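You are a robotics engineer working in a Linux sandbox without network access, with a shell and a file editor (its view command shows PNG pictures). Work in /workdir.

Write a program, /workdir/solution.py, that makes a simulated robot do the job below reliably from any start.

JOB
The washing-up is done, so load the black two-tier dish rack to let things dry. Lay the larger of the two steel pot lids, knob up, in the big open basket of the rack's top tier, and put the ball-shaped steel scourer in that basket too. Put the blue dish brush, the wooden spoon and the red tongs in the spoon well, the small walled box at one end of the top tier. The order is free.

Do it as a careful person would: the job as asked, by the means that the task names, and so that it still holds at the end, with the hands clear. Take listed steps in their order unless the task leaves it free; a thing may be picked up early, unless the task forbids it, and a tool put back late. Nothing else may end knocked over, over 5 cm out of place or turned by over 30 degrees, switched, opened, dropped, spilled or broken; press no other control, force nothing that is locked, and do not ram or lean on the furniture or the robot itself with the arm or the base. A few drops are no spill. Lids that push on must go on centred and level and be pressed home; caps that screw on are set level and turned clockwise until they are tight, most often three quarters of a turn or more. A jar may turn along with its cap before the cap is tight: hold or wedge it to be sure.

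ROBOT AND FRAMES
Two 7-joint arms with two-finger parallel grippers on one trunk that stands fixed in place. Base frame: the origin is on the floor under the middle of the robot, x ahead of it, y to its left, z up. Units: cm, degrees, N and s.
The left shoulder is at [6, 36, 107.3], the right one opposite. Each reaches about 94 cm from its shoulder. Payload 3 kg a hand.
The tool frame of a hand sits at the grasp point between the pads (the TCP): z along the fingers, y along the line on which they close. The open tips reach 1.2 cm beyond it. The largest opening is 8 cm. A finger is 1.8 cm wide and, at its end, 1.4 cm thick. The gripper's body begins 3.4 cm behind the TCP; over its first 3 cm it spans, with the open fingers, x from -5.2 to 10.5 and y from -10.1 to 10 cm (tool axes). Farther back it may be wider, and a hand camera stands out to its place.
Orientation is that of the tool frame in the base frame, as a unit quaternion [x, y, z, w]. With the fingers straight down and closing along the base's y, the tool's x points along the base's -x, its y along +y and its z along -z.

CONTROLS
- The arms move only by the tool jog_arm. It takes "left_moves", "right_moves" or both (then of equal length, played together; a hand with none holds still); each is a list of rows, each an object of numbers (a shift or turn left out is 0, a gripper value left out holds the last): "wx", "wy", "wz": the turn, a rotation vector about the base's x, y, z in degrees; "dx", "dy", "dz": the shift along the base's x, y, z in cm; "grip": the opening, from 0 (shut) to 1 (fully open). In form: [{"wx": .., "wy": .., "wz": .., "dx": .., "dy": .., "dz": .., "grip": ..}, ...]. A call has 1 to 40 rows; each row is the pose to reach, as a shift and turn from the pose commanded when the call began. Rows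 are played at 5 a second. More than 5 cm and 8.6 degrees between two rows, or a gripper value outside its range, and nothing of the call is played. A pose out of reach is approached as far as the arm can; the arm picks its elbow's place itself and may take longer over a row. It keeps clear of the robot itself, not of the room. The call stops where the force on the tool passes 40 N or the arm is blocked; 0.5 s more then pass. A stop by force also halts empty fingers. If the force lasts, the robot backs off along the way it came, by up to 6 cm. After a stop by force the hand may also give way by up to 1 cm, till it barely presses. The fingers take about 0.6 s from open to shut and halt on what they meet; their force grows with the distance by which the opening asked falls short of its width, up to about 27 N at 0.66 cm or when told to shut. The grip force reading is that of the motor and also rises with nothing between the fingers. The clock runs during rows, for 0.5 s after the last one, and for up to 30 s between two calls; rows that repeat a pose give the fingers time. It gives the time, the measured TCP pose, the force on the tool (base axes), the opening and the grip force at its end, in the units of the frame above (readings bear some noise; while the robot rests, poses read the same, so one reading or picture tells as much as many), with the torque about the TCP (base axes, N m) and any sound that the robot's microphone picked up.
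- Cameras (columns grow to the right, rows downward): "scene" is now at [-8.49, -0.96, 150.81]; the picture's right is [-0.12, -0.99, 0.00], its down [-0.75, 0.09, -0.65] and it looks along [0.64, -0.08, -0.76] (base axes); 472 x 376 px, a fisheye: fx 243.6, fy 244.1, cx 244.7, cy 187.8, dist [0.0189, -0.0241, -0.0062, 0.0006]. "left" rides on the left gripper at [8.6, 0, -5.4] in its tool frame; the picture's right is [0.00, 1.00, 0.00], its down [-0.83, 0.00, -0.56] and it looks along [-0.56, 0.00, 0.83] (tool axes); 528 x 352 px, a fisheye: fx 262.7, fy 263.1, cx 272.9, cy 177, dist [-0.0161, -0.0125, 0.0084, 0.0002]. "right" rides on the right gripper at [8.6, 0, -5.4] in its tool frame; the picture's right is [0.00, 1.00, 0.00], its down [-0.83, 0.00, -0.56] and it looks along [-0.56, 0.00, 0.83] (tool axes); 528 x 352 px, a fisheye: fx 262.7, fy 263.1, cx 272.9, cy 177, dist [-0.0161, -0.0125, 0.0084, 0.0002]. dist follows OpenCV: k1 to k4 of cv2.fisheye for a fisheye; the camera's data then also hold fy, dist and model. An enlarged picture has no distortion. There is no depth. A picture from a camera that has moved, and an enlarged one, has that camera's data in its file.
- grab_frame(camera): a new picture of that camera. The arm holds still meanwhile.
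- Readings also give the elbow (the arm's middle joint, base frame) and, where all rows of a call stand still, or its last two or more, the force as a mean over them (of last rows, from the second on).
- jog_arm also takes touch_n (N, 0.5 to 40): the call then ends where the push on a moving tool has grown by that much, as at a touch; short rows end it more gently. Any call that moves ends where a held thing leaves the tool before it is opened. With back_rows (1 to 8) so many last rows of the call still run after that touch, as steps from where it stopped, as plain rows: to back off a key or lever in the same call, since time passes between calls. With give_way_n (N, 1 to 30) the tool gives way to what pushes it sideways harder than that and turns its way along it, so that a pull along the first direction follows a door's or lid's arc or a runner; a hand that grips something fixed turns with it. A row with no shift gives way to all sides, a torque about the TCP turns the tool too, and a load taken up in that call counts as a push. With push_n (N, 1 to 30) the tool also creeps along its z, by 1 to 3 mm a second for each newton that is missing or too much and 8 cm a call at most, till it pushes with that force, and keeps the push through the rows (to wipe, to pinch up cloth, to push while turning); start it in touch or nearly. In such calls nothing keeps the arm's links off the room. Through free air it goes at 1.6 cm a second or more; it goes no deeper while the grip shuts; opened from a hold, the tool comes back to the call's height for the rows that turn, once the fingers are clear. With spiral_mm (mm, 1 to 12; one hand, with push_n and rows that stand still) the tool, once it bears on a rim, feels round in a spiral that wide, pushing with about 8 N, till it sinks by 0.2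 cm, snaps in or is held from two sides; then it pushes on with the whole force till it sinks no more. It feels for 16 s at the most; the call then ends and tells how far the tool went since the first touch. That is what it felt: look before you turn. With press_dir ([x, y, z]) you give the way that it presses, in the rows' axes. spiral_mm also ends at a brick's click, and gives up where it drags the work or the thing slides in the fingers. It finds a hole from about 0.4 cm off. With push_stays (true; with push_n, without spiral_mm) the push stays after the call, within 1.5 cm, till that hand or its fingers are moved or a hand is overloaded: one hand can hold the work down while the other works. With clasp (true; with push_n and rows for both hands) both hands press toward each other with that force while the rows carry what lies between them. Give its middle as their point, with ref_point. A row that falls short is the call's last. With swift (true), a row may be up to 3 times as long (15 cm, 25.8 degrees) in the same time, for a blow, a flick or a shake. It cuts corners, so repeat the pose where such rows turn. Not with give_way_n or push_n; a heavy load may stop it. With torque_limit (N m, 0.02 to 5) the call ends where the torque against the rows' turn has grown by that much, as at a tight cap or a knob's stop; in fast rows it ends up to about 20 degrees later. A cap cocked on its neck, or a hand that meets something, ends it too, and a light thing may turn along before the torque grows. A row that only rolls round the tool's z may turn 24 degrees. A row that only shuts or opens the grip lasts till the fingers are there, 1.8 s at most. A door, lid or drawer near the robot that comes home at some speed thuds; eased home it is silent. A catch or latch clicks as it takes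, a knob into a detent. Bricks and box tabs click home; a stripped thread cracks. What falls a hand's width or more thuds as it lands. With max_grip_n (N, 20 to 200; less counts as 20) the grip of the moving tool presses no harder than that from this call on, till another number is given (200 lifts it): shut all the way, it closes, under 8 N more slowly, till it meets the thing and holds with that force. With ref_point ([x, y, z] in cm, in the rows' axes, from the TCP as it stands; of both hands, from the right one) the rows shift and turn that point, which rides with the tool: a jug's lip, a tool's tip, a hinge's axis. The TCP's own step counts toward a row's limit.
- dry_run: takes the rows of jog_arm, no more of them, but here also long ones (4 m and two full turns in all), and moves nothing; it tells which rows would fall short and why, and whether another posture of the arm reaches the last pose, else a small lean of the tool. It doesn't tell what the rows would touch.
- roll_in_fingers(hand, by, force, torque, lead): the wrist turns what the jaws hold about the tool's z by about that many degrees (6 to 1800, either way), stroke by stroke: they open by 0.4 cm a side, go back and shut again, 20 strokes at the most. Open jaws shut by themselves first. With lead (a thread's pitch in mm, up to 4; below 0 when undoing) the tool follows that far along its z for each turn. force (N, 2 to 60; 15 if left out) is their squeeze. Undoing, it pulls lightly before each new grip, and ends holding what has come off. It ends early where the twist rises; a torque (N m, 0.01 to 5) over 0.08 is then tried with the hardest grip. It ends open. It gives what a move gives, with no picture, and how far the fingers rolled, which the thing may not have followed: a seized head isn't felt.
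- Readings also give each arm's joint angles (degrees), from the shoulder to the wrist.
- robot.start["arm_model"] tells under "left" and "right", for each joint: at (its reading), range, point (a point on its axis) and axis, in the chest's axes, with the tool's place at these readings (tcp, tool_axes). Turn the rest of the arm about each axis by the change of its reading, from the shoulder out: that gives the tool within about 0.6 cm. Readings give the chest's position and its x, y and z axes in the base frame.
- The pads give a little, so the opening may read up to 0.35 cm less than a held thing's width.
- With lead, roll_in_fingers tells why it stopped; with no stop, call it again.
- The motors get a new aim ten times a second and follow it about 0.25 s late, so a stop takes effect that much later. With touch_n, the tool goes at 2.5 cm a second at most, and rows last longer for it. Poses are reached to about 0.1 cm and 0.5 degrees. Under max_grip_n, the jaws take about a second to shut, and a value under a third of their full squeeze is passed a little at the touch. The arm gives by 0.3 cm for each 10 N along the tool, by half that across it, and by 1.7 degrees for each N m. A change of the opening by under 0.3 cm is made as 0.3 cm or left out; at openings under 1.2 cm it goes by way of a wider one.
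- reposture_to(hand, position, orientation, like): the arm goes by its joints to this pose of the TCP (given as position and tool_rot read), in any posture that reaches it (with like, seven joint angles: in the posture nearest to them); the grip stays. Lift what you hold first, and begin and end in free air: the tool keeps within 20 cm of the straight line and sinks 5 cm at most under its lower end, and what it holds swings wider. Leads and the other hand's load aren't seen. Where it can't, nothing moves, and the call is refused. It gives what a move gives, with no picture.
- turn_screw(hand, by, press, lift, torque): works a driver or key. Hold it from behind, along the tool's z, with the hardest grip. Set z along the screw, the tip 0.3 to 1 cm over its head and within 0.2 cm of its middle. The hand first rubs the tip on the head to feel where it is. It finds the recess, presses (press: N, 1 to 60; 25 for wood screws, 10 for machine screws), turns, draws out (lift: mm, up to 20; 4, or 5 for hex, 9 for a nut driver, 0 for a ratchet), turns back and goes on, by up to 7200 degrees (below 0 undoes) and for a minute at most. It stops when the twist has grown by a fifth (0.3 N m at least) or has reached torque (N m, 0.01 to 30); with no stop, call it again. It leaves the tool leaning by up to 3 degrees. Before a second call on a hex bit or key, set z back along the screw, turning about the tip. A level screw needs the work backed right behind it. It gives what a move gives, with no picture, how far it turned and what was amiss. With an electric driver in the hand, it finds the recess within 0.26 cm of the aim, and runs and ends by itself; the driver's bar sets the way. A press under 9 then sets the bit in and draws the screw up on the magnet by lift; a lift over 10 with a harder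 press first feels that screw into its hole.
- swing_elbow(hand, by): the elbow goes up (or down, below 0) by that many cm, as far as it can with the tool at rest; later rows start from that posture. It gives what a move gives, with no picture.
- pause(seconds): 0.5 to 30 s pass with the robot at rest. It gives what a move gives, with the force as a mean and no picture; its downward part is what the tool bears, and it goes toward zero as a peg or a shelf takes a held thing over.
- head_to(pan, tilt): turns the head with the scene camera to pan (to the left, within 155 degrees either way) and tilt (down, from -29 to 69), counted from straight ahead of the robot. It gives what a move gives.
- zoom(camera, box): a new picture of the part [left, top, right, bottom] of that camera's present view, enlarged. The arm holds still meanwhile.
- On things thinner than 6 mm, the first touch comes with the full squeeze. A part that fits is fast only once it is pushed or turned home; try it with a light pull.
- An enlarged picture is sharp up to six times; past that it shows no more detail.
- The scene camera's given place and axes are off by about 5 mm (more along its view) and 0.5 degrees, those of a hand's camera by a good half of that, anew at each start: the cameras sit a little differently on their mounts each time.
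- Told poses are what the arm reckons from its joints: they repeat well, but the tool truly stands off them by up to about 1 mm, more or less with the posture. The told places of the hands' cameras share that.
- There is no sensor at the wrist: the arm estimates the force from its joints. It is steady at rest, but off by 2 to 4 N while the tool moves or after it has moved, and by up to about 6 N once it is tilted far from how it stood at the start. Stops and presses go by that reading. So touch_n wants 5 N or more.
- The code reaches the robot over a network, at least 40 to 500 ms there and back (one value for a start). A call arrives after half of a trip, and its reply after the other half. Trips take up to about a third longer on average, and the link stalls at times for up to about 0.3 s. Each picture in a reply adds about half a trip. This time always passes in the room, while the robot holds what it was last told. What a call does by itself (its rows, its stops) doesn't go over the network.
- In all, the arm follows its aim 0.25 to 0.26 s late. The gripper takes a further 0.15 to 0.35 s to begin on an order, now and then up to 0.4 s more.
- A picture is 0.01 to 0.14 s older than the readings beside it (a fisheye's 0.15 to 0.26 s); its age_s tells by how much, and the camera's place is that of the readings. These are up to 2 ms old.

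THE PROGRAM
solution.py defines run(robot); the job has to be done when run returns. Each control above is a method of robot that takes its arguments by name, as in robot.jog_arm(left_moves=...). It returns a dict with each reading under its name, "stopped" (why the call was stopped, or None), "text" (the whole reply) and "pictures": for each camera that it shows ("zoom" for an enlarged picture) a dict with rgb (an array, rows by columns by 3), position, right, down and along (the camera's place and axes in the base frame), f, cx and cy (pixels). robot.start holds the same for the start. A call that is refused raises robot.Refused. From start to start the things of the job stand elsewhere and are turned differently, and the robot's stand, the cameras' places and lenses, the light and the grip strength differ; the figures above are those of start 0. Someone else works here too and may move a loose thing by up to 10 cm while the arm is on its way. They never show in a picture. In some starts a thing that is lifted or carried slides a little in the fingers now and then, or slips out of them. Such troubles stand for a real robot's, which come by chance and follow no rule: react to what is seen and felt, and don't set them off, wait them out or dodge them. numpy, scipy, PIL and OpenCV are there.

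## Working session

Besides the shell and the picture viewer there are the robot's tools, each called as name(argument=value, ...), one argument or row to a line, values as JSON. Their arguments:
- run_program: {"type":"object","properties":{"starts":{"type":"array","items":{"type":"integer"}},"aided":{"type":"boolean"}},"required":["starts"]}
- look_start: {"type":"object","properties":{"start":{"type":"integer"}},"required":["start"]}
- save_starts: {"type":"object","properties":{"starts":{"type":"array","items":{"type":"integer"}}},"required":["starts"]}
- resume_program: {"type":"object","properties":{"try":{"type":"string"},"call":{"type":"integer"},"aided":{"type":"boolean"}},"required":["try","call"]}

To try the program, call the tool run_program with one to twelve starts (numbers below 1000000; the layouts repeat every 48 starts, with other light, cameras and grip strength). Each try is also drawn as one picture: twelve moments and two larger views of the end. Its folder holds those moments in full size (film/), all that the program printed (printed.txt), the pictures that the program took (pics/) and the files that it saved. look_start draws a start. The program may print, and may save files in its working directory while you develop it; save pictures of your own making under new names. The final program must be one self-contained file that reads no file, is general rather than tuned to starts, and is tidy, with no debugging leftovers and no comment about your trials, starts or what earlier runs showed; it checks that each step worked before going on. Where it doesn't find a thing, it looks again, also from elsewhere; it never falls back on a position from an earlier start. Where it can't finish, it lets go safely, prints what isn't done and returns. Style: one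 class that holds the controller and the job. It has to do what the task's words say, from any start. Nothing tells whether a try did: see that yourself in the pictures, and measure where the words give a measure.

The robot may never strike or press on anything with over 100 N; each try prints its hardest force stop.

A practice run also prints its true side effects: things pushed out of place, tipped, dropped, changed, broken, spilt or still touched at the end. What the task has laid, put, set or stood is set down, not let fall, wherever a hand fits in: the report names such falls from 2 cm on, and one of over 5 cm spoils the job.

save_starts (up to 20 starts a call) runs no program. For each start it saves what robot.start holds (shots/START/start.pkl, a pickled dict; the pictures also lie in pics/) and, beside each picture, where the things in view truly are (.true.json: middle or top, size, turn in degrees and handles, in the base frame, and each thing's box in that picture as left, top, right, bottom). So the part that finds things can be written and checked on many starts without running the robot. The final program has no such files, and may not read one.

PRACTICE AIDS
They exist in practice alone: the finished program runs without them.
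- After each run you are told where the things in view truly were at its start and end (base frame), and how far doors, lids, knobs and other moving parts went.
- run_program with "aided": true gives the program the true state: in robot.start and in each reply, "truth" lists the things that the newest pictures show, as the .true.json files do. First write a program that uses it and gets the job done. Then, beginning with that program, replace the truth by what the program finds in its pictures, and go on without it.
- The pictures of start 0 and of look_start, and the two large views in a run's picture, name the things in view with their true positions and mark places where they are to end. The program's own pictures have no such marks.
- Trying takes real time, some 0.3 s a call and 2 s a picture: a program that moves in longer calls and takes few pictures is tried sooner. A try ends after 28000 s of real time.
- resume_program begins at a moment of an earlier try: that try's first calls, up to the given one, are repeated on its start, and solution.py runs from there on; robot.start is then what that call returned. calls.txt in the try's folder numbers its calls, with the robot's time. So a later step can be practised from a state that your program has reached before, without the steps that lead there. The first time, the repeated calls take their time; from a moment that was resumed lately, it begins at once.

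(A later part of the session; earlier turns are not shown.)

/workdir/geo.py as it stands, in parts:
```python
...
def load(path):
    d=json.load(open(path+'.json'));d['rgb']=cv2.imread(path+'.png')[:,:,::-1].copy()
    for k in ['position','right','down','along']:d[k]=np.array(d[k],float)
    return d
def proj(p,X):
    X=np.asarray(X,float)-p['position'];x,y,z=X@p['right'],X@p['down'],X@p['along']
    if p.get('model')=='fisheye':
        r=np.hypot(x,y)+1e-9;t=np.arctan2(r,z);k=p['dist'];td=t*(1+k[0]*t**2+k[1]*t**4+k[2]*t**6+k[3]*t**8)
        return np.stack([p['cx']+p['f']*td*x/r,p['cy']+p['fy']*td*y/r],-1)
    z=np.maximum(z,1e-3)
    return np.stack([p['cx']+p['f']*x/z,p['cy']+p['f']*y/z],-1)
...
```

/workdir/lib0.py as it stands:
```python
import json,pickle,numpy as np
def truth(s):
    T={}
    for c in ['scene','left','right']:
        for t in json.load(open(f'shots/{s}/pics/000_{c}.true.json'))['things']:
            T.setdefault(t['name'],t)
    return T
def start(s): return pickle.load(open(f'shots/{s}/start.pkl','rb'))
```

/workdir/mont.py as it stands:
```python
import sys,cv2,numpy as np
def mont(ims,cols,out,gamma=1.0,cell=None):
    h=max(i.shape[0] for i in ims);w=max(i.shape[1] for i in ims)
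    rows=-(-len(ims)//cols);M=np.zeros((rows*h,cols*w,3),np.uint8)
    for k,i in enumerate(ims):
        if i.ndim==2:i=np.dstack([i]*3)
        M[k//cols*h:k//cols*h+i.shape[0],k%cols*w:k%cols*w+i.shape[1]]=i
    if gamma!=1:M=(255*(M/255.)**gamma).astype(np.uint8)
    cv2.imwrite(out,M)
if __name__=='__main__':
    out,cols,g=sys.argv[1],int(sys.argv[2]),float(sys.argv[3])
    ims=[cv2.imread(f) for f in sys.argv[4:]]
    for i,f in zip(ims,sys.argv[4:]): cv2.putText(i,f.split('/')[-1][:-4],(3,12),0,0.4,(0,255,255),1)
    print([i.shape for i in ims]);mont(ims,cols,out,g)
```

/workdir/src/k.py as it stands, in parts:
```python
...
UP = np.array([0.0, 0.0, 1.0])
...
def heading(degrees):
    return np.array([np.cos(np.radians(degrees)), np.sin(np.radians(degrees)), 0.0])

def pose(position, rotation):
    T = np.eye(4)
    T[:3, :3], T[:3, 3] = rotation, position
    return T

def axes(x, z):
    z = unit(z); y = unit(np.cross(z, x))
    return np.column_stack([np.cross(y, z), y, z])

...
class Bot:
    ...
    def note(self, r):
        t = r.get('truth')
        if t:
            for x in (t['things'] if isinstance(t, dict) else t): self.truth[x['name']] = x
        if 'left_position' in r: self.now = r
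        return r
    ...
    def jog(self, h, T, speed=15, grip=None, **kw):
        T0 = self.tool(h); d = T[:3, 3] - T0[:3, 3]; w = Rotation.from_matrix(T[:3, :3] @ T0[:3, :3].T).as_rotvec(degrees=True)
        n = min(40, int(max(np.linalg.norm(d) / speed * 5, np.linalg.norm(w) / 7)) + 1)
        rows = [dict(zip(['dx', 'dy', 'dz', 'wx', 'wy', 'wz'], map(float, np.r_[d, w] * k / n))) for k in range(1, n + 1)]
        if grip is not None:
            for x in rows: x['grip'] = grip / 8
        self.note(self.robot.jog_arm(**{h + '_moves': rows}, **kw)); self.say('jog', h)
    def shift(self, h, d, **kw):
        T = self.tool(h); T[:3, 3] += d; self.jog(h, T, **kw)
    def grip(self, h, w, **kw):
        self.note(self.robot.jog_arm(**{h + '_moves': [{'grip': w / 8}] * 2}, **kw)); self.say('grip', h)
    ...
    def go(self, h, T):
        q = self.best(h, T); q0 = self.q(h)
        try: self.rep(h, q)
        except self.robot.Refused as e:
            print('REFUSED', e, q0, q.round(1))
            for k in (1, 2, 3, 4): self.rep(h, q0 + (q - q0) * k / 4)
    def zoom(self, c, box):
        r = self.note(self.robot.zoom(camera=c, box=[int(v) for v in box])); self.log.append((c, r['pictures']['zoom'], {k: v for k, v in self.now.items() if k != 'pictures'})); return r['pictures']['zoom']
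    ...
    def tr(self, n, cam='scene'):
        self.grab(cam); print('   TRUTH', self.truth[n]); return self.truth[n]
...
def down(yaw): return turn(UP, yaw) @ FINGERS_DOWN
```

View /workdir/a.png

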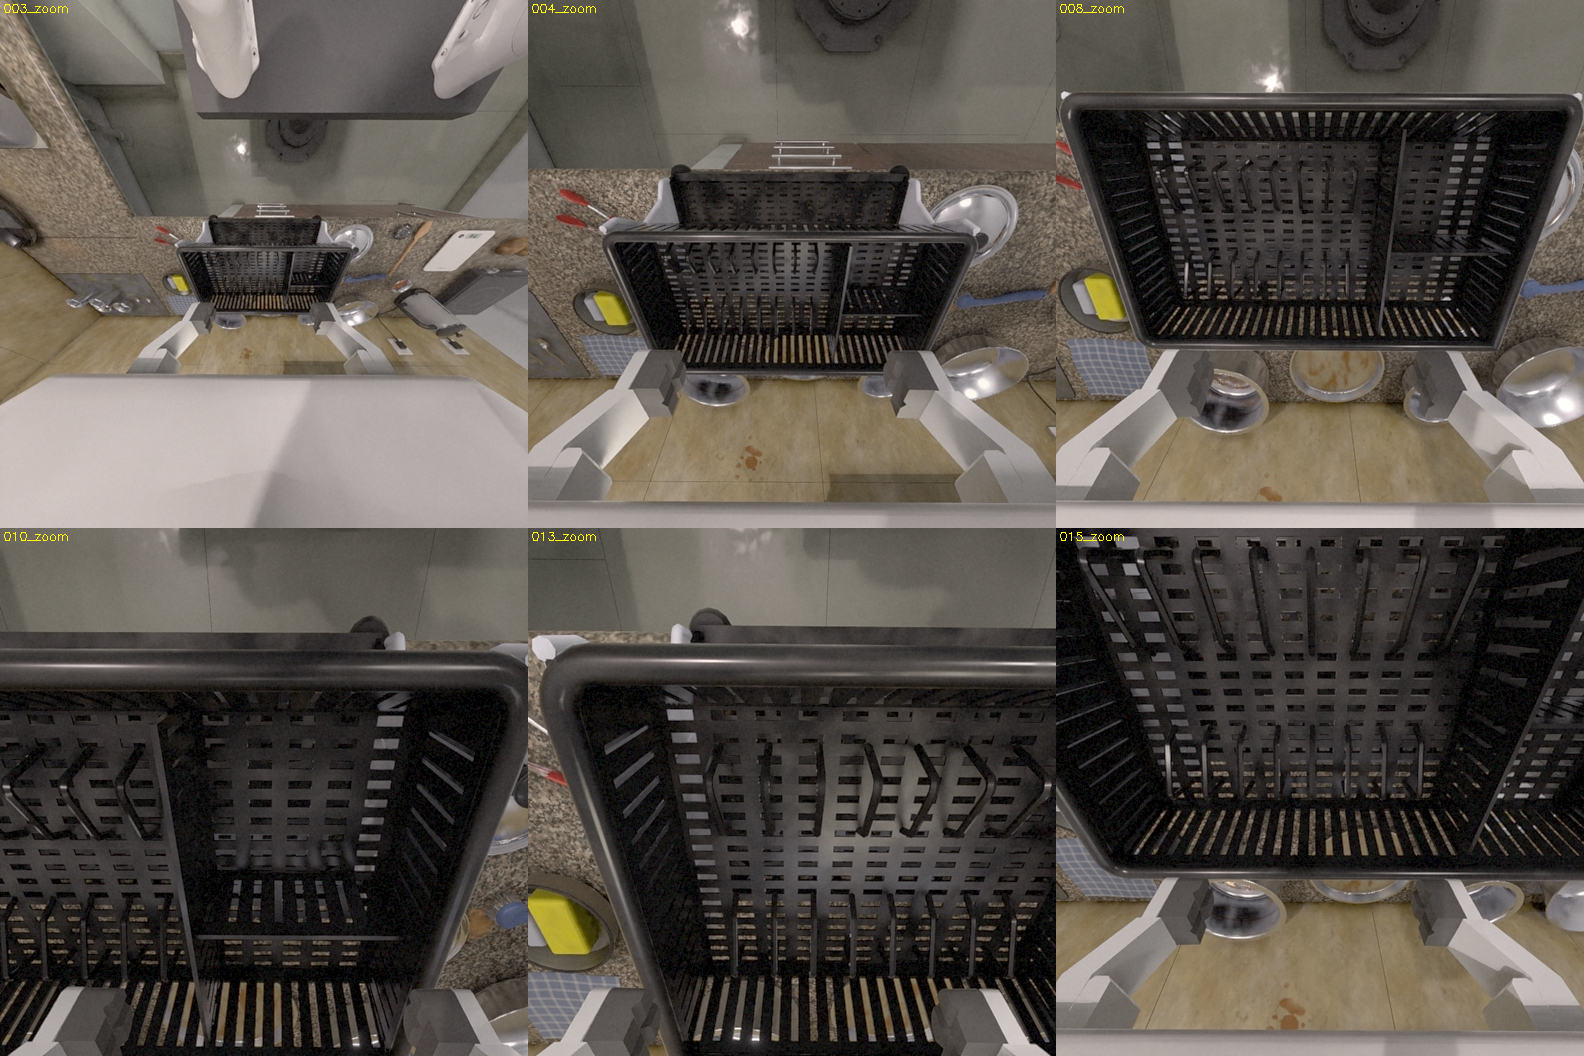

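```bash
cd /workdir; cat > t6.py <<'E'
from lib0 import *
for s in range(48):
    T=truth(s)
    w=T.get('dish rack spoon well'); c=w.get('centre') or w.get('top')
    off=np.array([c[0]-58.95,c[1]+9.8]).round()
    def f(n):
        t=T.get(n)
        if not t: return ' '*18
        c=np.array(t['centre'][:2])-off
        return '%5.1f %5.1f %5.0f '%(c[0],c[1],t['yaw'])
    print('%2d'%s,'%3d %3d'%tuple(off),'|',' | '.join(f(n) for n in ['dish brush','wooden spoon','steel scourer','large steel lid','tongs']))
E
python3 t6.py
```

```text
 0   0   0 |  81.0  31.0   -88  |  65.0  45.0   180  |  54.5  35.5  -125  |  62.4  15.5   104  |  63.8 -62.4  -122 
 1   0  -5 |  81.0  31.0   -88  |  65.0  45.0   180  |  63.8  36.1  -159  |  65.5  18.1     0  |  66.6 -53.9  -170 
 2   0   0 |  81.0  31.0   -88  |  65.0  45.0   180  |  69.8  35.9   -74  |  59.3  17.1     8  |  69.9 -59.8  -176 
 3   5   0 |  81.0  31.0   -88  |  65.0  45.0   180  |  69.6  37.1    -8  |  62.2  17.2   -95  |  63.5 -56.6   -13 
 4   5   0 |  81.0  31.0   -88  |  65.0  45.0   180  |  54.1  33.6     2  |  61.1  12.8  -175  |                   
 5   0   0 |  81.0  31.0   -88  |  65.0  45.0   180  |  67.8  36.3  -154  |  64.0  16.2   100  |  65.5 -58.5   180 
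 6   0   0 |  81.0  31.0   -88  |  65.0  45.0   180  |  69.4  34.6   -36  |  64.0  17.0   180  |  70.8 -57.1  -176 
 7   5   0 |  81.0  31.0   -88  |  65.0  45.0   180  |  62.0  34.3   -37  |  60.6  12.1    93  |  73.6 -58.5     3 
 8   5   5 |  81.0  31.0   -88  |  60.9  47.7   -14  |  54.0  33.9    39  |  61.2  13.5  -103  |  65.6 -60.0   180 
 9   0   0 |  81.0  31.0   -88  |  65.0  45.0   180  |  59.0  36.7   -98  |  60.6  17.2  -168  |  65.5 -58.5   180 
10   0   0 |  81.0  31.0   -88  |  65.0  45.0   180  |  55.1  36.2   -95  |  63.7  14.2    -4  |                   
11   0  -5 |  84.2  33.4   -89  |  62.1  46.1  -180  |  61.7  35.2  -132  |  66.2  15.5  -173  |  69.9 -55.4  -167 
12   0  -5 |  84.4  34.0    91  |  65.0  45.0   180  |  61.5  36.4   154  |  62.3  16.7   -73  |  65.5 -58.5   180 
13   0   0 |  81.0  31.0   -88  |  65.0  45.0   180  |  58.2  33.8   170  |  61.8  11.7  -178  |  68.1 -56.0   -15 
14   5  -5 |  75.1  35.3    13  |  65.0  45.0   180  |  58.7  53.5    77  |  60.2  14.3    15  |  71.2 -56.2    16 
15   0   0 |  81.0  31.0   -88  |  65.0  45.0   180  |  53.8  35.7   -23  |  60.2  13.9    87  |  73.0 -58.7     2 
16   0  -5 |  81.0  31.0   -88  |  62.8  48.8     4  |  71.8  37.8    73  |  58.9  16.6    86  |  66.8 -57.4  -178 
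17   0   0 |  84.7  32.6    85  |  65.0  45.0   180  |  67.0  34.1  -106  |  58.5  15.6    93  |  65.5 -58.5   180 
18   0  -5 |  81.0  31.0   -88  |  65.0  45.0   180  |  67.7  36.9  -172  |  64.0  14.1  -169  |  61.1 -62.3   -59 
19   0   0 |  81.0  31.0   -88  |  65.0  45.0   180  |  58.7  35.9    30  |  59.3  16.6    79  |  64.1 -55.9   173 
20   0   0 |  81.0  31.0   -88  |  61.2  46.5     2  |  62.7  36.4   168  |  61.8  13.2  -168  |  68.9 -59.0  -178 
21   0   0 |  81.0  31.0   -88  |  61.4  41.8   167  |  58.4  52.7    -1  |  60.5  18.7  -153  |  59.1 -61.6  -146 
22   0   0 |  81.0  31.0   -88  |  65.0  45.0   180  |  62.3  35.8   -35  |  62.5  17.1     7  |  67.7 -57.0     9 
23   0   0 |  81.0  31.0   -88  |  65.0  45.0   180  |  58.3  36.2  -148  |  59.1  16.8  -178  |  63.0 -53.4  -177 
24   0  -5 |  81.0  31.0   -88  |  65.0  45.0   180  |  66.9  34.6   -30  |  64.1  13.5  -177  |  68.6 -53.0  -175 
25   0   0 |  81.0  31.0   -88  |  65.0  45.0   180  |  63.1  36.2    74  |  58.1  15.0    93  |  66.1 -57.2  -170 
26   0   0 |  81.0  31.0   -88  |  65.0  45.0   180  |  65.2  33.9   104  |  60.1  12.6  -180  |  69.4 -55.8     0 
27   0   0 |  81.0  31.0   -88  |  65.0  45.0   180  |  69.5  34.7    46  |  64.0  17.0   180  |  64.6 -55.9  -168 
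28   5   0 |  81.0  31.0   -88  |  65.0  45.0   180  |  61.3  34.2  -165  |  64.0  17.0   180  |  61.4 -60.4  -179 
29   0   0 |  82.3  33.7    89  |  61.1  47.3  -168  |  68.4  36.3   -82  |  64.0  17.0   180  |  65.5 -58.5   180 
30   5   5 |  81.0  31.0   -88  |  65.0  45.0   180  |  69.1  35.0  -178  |  60.3  15.7   -95  |  75.3 -54.9    10 
31   0   0 |  81.0  31.0   -88  |  65.0  45.0   180  |  56.9  34.4    47  |  62.9  14.1   -86  |  65.5 -58.5   180 
32   0   0 |  63.1  33.4     6  |  65.0  45.0   180  |  60.0  54.1    84  |  61.7  15.2   102  |  65.5 -58.5   180 
33   0   0 |  81.0  31.0   -88  |  65.0  45.0   180  |  56.7  33.4    78  |  58.2  12.2   -92  |  68.7 -56.1   175 
34   0  -5 |  81.0  31.0   -88  |  65.0  45.0   180  |  55.7  33.9   -22  |  64.0  17.0   180  |  62.8 -62.1  -126 
35   0   0 |  81.0  31.0   -88  |  65.0  45.0   180  |  60.6  35.9   -26  |  62.2  16.0   -20  |  66.3 -62.7   -65 
36   0   0 |  81.0  31.0   -88  |  65.0  45.0   180  |  65.0  33.9    26  |  62.9  14.3    93  |  65.1 -53.8     8 
37   5   0 |  81.0  31.0   -88  |  63.2  49.0  -176  |  56.5  35.9  -167  |  61.8  13.9    71  |  61.5 -61.7    39 
38   5   0 |  81.0  31.0   -88  |  65.0  45.0   180  |  65.0  35.0   -30  |  59.8  14.4    97  |  62.8 -57.3     6 
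39   0   0 |  81.0  31.0   -88  |  65.0  45.0   180  |  64.3  34.3  -168  |  64.0  17.0   180  |  64.4 -61.6   -52 
40   0  -5 |  86.9  33.5   -92  |  63.1  49.7  -159  |  64.7  35.3    70  |  64.0  17.0   180  |  65.5 -58.5   180 
41   0   0 |  81.0  31.0   -88  |  65.0  45.0   180  |  66.2  34.7   -65  |  64.0  14.7   -92  |  61.0 -61.9  -135 
42   0  -5 |  81.0  31.0   -88  |  65.0  45.0   180  |  59.4  32.8   178  |  64.0  17.0   180  |  69.2 -58.1    -2 
43   5  -5 |  81.0  31.0   -88  |  65.0  45.0   180  |  71.0  35.4   144  |  63.3  15.0   164  |  60.2 -61.8  -167 
44   0   0 |  81.0  31.0   -88  |  65.0  45.0   180  |  71.5  32.9   -54  |  65.8  11.5   -92  |  60.7 -54.6     7 
45   0   0 |  81.0  31.0   -88  |  61.3  45.8   179  |  55.5  36.1  -166  |  62.0  14.7   178  |  59.6 -61.2   134 
46   0   0 |  81.0  31.0   -88  |  65.0  45.0   180  |  70.2  34.6   148  |  63.9  12.1     2  |  68.3 -59.4   178 
47   0   0 |  81.0  31.0   -88  |  60.5  47.4   161  |  53.7  34.9    88  |  64.0  17.0   180  |  60.4 -62.4   -57 
```

```bash
cd /workdir; cat > t7.py <<'E'
from geo import *
from mont import mont
import time
L=[load('runs/009_start0/pics/%03d_zoom'%k) for k in (33,36,38,41)]
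x0,x1,y0,y1,s=44,108,-6,72,4
def view(p,z):
    X,Y=np.meshgrid(np.arange(x1,x0,-1/s),np.arange(y1,y0,-1/s),indexing='ij')
    uv=proj(p,np.dstack([X,Y,np.full_like(X,z)])).astype(np.float32)
    ok=(uv[...,0]>0)&(uv[...,0]<527)&(uv[...,1]>0)&(uv[...,1]<480)&~((uv[...,1]>345)&(abs(uv[...,0]-257)>95))
    return cv2.remap(p['rgb'],uv[...,0],uv[...,1],cv2.INTER_LINEAR),ok
t=time.time()
zs=np.arange(85,102,0.5);C=[]
for z in zs:
    V=[view(p,z) for p in L]
    G=[]
    for im,ok in V:
        g=np.log(im.astype(np.float32).mean(2)+10);g=g-cv2.GaussianBlur(g,(0,0),4);G.append(g)
    num=0;den=0
    B=lambda a:cv2.GaussianBlur(a,(0,0),2.5)
    for i in range(4):
        for j in range(i):
            ok=V[i][1]&V[j][1]
            n=B(G[i]*G[j])/np.sqrt((B(G[i]**2)+1e-3)*(B(G[j]**2)+1e-3))
            num=num+n*ok;den=den+ok
    C.append(num/np.maximum(den,1))
C=np.array(C);print(time.time()-t)
H=zs[C.argmax(0)];conf=C.max(0)
col=cv2.applyColorMap(((H-85)/17*255).astype(np.uint8),cv2.COLORMAP_JET);col[conf<0.45]=0
up=lambda a:cv2.resize(a,None,fx=2,fy=2,interpolation=0)
mont([up(view(L[0],86)[0][...,::-1]),up(view(L[1],86)[0][...,::-1]),up(col),up((np.clip(C[1:4].max(0),0,1)*255).astype(np.uint8))],2,'a.png',0.8)
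E
python3 t7.py
```

```text
1.1708920001983643
```

View /workdir/a.png

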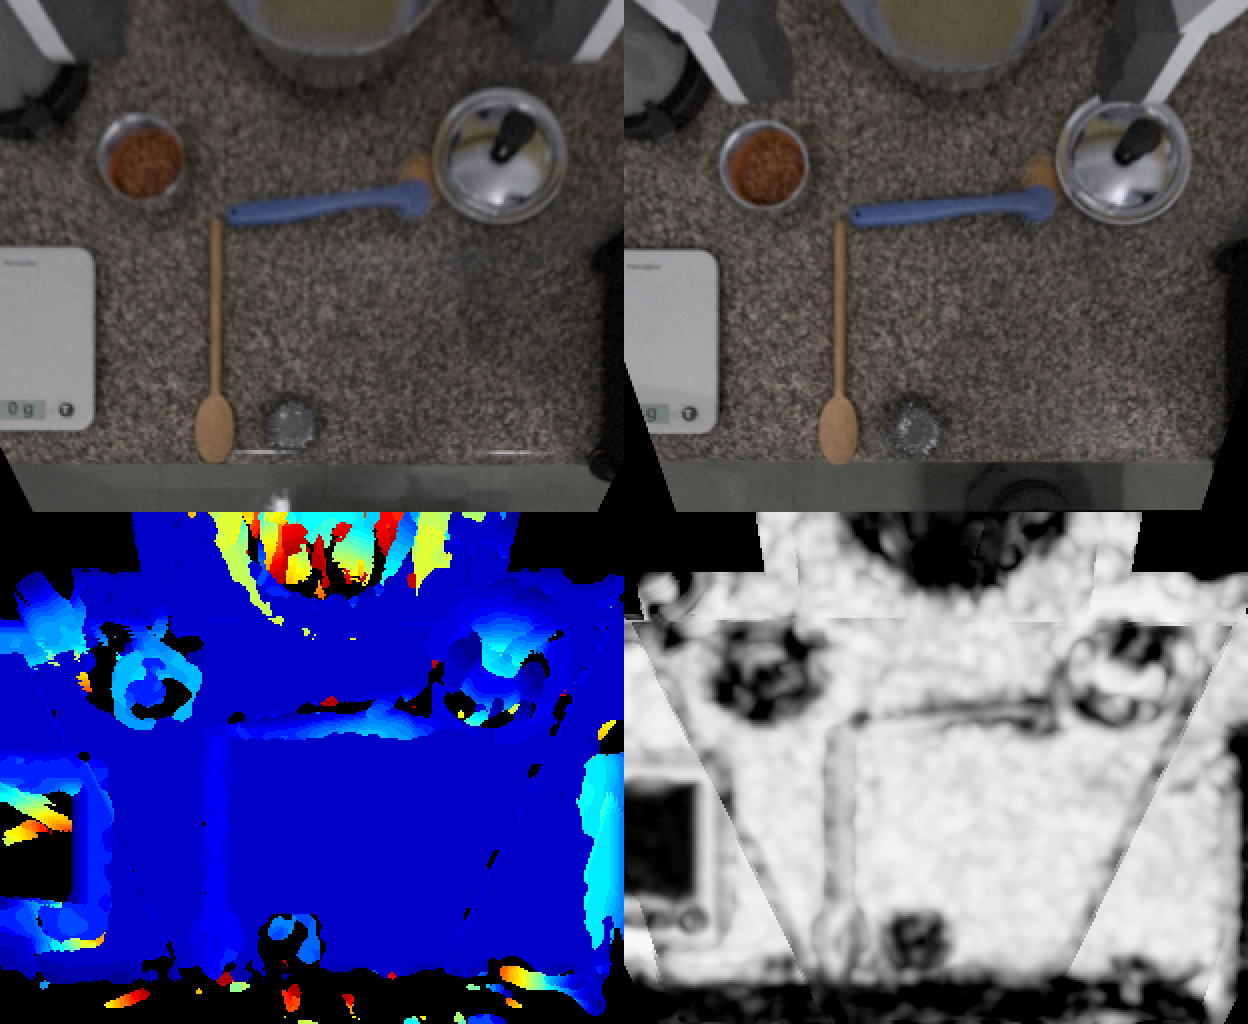

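```bash
cd /workdir; df -h . | tail -1; cat > src/e4.py <<'E'
def run(robot):
    b = Bot(robot)
    t = b.truth['tongs']; print(t)
    u = heading(t['yaw']); hinge = np.array(t['handles'][0]) - 9.3 * u; hinge[2] = 86
    n = np.cross(UP, u)
    b.go('right', pose([50, -55, 125], down(0)))
    R = axes(-u, -UP)
    P = hinge + 19 * u
    b.go('right', pose(P + [0, 0, 20], R))
    b.zoom('right', [100, 0, 450, 350])
    b.jog('right', pose(P + [0, 0, 8], R))
    b.zoom('right', [100, 0, 450, 350])
    b.jog('right', pose(P + [0, 0, 1.5], R), touch_n=8)
    for w in (4, 3, 2, 1, 0):
        b.grip('right', w)
    b.zoom('right', [100, 0, 450, 350])
    b.shift('right', [0, 0, 6])
    b.tr('tongs', 'right')
    b.shift('right', [0, 0, -5.9])
    b.grip('right', 8)
    b.shift('right', [0, 0, 6])
    t = b.tr('tongs', 'right')
    u = heading(t['yaw']); hinge = np.array(t['handles'][0]) - 9.3 * u; hinge[2] = 86
    v = heading(t['yaw'] + 7.3)
    R = axes(-v, -UP); P = hinge + 19 * v
    b.jog('right', pose(P + [0, 0, 7], R), grip=2.4)
    b.jog('right', pose(P + [0, 0, 1.5], R), touch_n=8)
    b.grip('right', 0)
    b.zoom('right', [100, 0, 450, 350])
    b.shift('right', [0, 0, 6])
    b.tr('tongs', 'right')
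    b.shift('right', [0, 0, 30])
    b.go('right', pose([52, -5, 125], axes([0, -1, 0], [0, 0, -1])))
    b.tr('tongs')
    b.note(robot.head_to(pan=-5, tilt=25))
    b.zoom('scene', [190, 130, 320, 260])
    b.go('left', pose([52, 25, 135], down(-90)))
    b.zoom('left', [100, 0, 450, 350])
    b.note(robot.pause(seconds=5)); b.tr('tongs')
E
cat src/k.py src/e4.py > solution.py
```

```text
/dev/vda        252G  1.6G   80G   2% /
```

run_program(
  starts=[0],
  aided=true,
)

```text
start 0: the program ran to its end; ended at 54 s after 33 calls; force stops 0; side effects: tongs is still touched; picture: runs/010_start0/film.png
truly, at the start (base frame, cm): large steel lid middle [62.4, 15.5, 88.9], turned 104.0 degrees; dish rack top basket top [64.4, -31.5, 103.6], turned -180.0 degrees; steel scourer middle [54.5, 35.5, 87.7], turned -125.0 degrees; dish brush middle [81.0, 31.0, 88.0], turned -88.0 degrees; dish rack spoon well top [59.0, -9.8, 103.6], turned -180.0 degrees; wooden spoon middle [65.0, 45.0, 86.8], turned 180.0 degrees; tongs middle [63.8, -62.4, 87.5], turned -122.0 degrees; dish rack middle [62.5, -24.4, 99.7], turned -180.0 degrees
truly, at the end (base frame, cm): large steel lid middle [62.4, 15.5, 88.9], turned 104.0 degrees; dish rack top basket top [64.4, -31.5, 103.6], turned -180.0 degrees; steel scourer middle [54.5, 35.5, 87.7], turned -125.0 degrees; dish brush middle [81.0, 31.0, 88.0], turned -88.0 degrees; dish rack spoon well top [59.0, -9.8, 103.6], turned -180.0 degrees; wooden spoon middle [65.0, 45.0, 86.8], turned 180.0 degrees; tongs middle [52.6, -11.4, 124.9], turned 84.0 degrees; dish rack middle [62.5, -24.4, 99.7], turned -180.0 degrees
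] None []
 19.3 grip right [59.05, -67.22, 87.43] F [1.2, 1.2, -0.1] w 0.9 27.2 q [-30.0, 26.6, -0.5, 112.8, 0.6, 40.7, 91.2] None []
 21.1 jog right [59.05, -67.3, 93.38] F [0.4, -0.4, -1.4] w 0.9 27.6 q [-29.5, 20.7, -1.1, 111.7, 0.6, 47.6, 91.2] None []
   TRUTH {'name': 'tongs', 'centre': [62.4, -61.5, 93.5], 'size': [26.9, 4.5, 3.0], 'yaw': -129.0, 'tilt': 0, 'foot_top_z': [91.9, 95.0], 'handles': [[63.3, -58.1, 93.5]]}
 22.6 jog right [59.04, -67.23, 87.55] F [-0.6, -0.9, -0.9] w 0.9 27.1 q [-29.1, 26.4, -1.5, 112.8, 1.1, 40.8, 90.9] None []
 24.8 grip right [59.05, -67.24, 87.5] F [-1.1, -0.9, -0.6] w 8.0 0.0 q [-29.0, 26.5, -1.5, 112.8, 0.9, 40.8, 91.0] None []
 26.2 jog right [59.07, -67.21, 93.48] F [0.7, 0.1, -0.8] w 8.0 0.1 q [-28.4, 20.6, -2.1, 111.8, 0.9, 47.7, 91.0] None []
   TRUTH {'name': 'tongs', 'centre': [63.8, -62.5, 87.5], 'size': [26.9, 4.5, 3.0], 'yaw': -122.0, 'tilt': 0, 'foot_top_z': [86.0, 89.0], 'handles': [[64.2, -59.0, 87.5]]}
 28.2 jog right [61.15, -68.42, 93.0] F [-0.3, 0.0, 0.4] w 2.42 0.1 q [-29.7, 24.7, -0.9, 106.1, 1.1, 49.2, 83.2] None []
 31.2 jog right [61.2, -68.34, 87.54] F [1.2, 0.0, 1.4] w 2.42 0.0 q [-30.7, 29.8, 0.4, 107.2, -0.3, 42.9, 84.8] None []
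 32.8 grip right [61.18, -68.38, 87.56] F [0.9, -0.2, 1.4] w 0.39 26.8 q [-30.7, 29.9, 0.3, 106.9, -0.4, 43.4, 85.0] None []
 34.5 jog right [61.18, -68.33, 93.44] F [1.3, -1.2, -2.6] w 0.39 27.0 q [-30.2, 24.4, -0.2, 105.9, -0.2, 49.9, 84.8] None []
   TRUTH {'name': 'tongs', 'centre': [63.4, -62.3, 93.5], 'size': [26.9, 4.5, 3.0], 'yaw': -121.0, 'tilt': 0, 'foot_top_z': [91.9, 95.0], 'handles': [[63.8, -58.8, 93.5]]}
 37.9 jog right [61.27, -68.39, 123.48] F [-0.6, -1.4, -2.5] w 0.39 27.0 q [-28.6, 16.9, -2.2, 71.9, 0.4, 91.4, 84.3] None []
   asked [ 27.5  -0.5   6.4  92.8   0.1  87.7 -56.1]
 42.2 rep right [52.04, -4.97, 125.02] F [1.6, -0.5, -1.6] w 0.39 27.1 q [10.3, -0.6, 23.4, 92.8, 0.4, 87.6, -55.8] None []
   TRUTH {'name': 'tongs', 'centre': [52.5, -11.4, 125.0], 'size': [26.9, 4.5, 3.0], 'yaw': 83.0, 'tilt': 0, 'foot_top_z': [123.5, 126.5], 'handles': [[53.6, -14.7, 125.0]]}
   asked [ 1.410e+01 -1.010e+01 -6.000e-01  8.850e+01 -1.000e-01  1.017e+02
 -7.650e+01]
 47.6 rep left [51.98, 24.95, 135.06] F [-1.0, 0.2, 0.2] w 8.0 0.0 q [14.6, -10.1, -1.0, 88.3, 0.0, 101.8, -76.6] None []
   TRUTH {'name': 'tongs', 'centre': [52.6, -11.4, 124.9], 'size': [26.9, 4.5, 3.0], 'yaw': 84.0, 'tilt': 0, 'foot_top_z': [123.4, 126.5], 'handles': [[53.7, -14.7, 124.9]]}
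```

```bash
cd /workdir; head -14 runs/010_start0/printed.txt | cut -c1-200; python3 mont.py a.png 3 0.8 runs/010_start0/pics/*zoom.png
```

```text
{'name': 'tongs', 'centre': [63.8, -62.4, 87.5], 'size': [26.9, 4.5, 3.0], 'yaw': -122.0, 'tilt': 0, 'foot_top_z': [86.0, 89.0], 'handles': [[64.2, -59.0, 87.5]]}
   asked [-11.6 -14.4 -10.1 107.9  -2.5  86.3 -21.2]
  1.9 rep right [50.02, -55.02, 124.97] F [0.3, -0.3, 0.5] w 8.0 0.0 q [-10.3, -14.4, -11.3, 107.8, -2.6, 86.3, -21.0] None []
   asked [-3.100e+01  1.220e+01  5.000e-01  1.043e+02 -1.000e-01  6.350e+01
  9.160e+01]
  5.5 rep right [59.06, -67.24, 105.96] F [0.1, -0.6, -1.3] w 8.0 0.1 q [-28.8, 12.2, -1.8, 104.3, 0.3, 63.5, 91.5] None []
  7.5 jog right [59.07, -67.2, 94.14] F [0.9, -0.9, 0.1] w 8.0 0.1 q [-28.3, 20.0, -2.4, 111.6, 1.1, 48.3, 90.4] None []
 11.3 jog right [59.04, -67.22, 87.44] F [1.3, 1.4, -0.2] w 8.0 0.0 q [-30.0, 26.5, -0.5, 112.8, 0.5, 40.6, 91.3] None []
 13.1 grip right [59.06, -67.22, 87.45] F [1.2, 1.1, 0.2] w 4.06 1.7 q [-30.0, 26.5, -0.5, 112.8, 0.5, 40.6, 91.3] None []
 14.6 grip right [59.05, -67.22, 87.44] F [1.2, 1.1, -0.2] w 2.92 2.3 q [-30.0, 26.5, -0.5, 112.8, 0.5, 40.6, 91.3] None []
 16.0 grip right [59.05, -67.22, 87.44] F [1.2, 1.1, -0.3] w 2.03 2.3 q [-30.0, 26.5, -0.5, 112.8, 0.5, 40.6, 91.3] None []
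 18.2 grip right [59.05, -67.22, 87.43] F [1.0, 1.4, 0.2] w 0.97 2.7 q [-30.0, 26.6, -0.5, 112.8, 0.5, 40.7, 91.2] None []
 19.3 grip right [59.05, -67.22, 87.43] F [1.2, 1.2, -0.1] w 0.9 27.2 q [-30.0, 26.6, -0.5, 112.8, 0.6, 40.7, 91.2] None []
 21.1 jog right [59.05, -67.3, 93.38] F [0.4, -0.4, -1.4] w 0.9 27.6 q [-29.5, 20.7, -1.1, 111.7, 0.6, 47.6, 91.2] None []
[(528, 528, 3), (528, 528, 3), (528, 528, 3), (528, 528, 3), (472, 472, 3), (528, 528, 3)]
```

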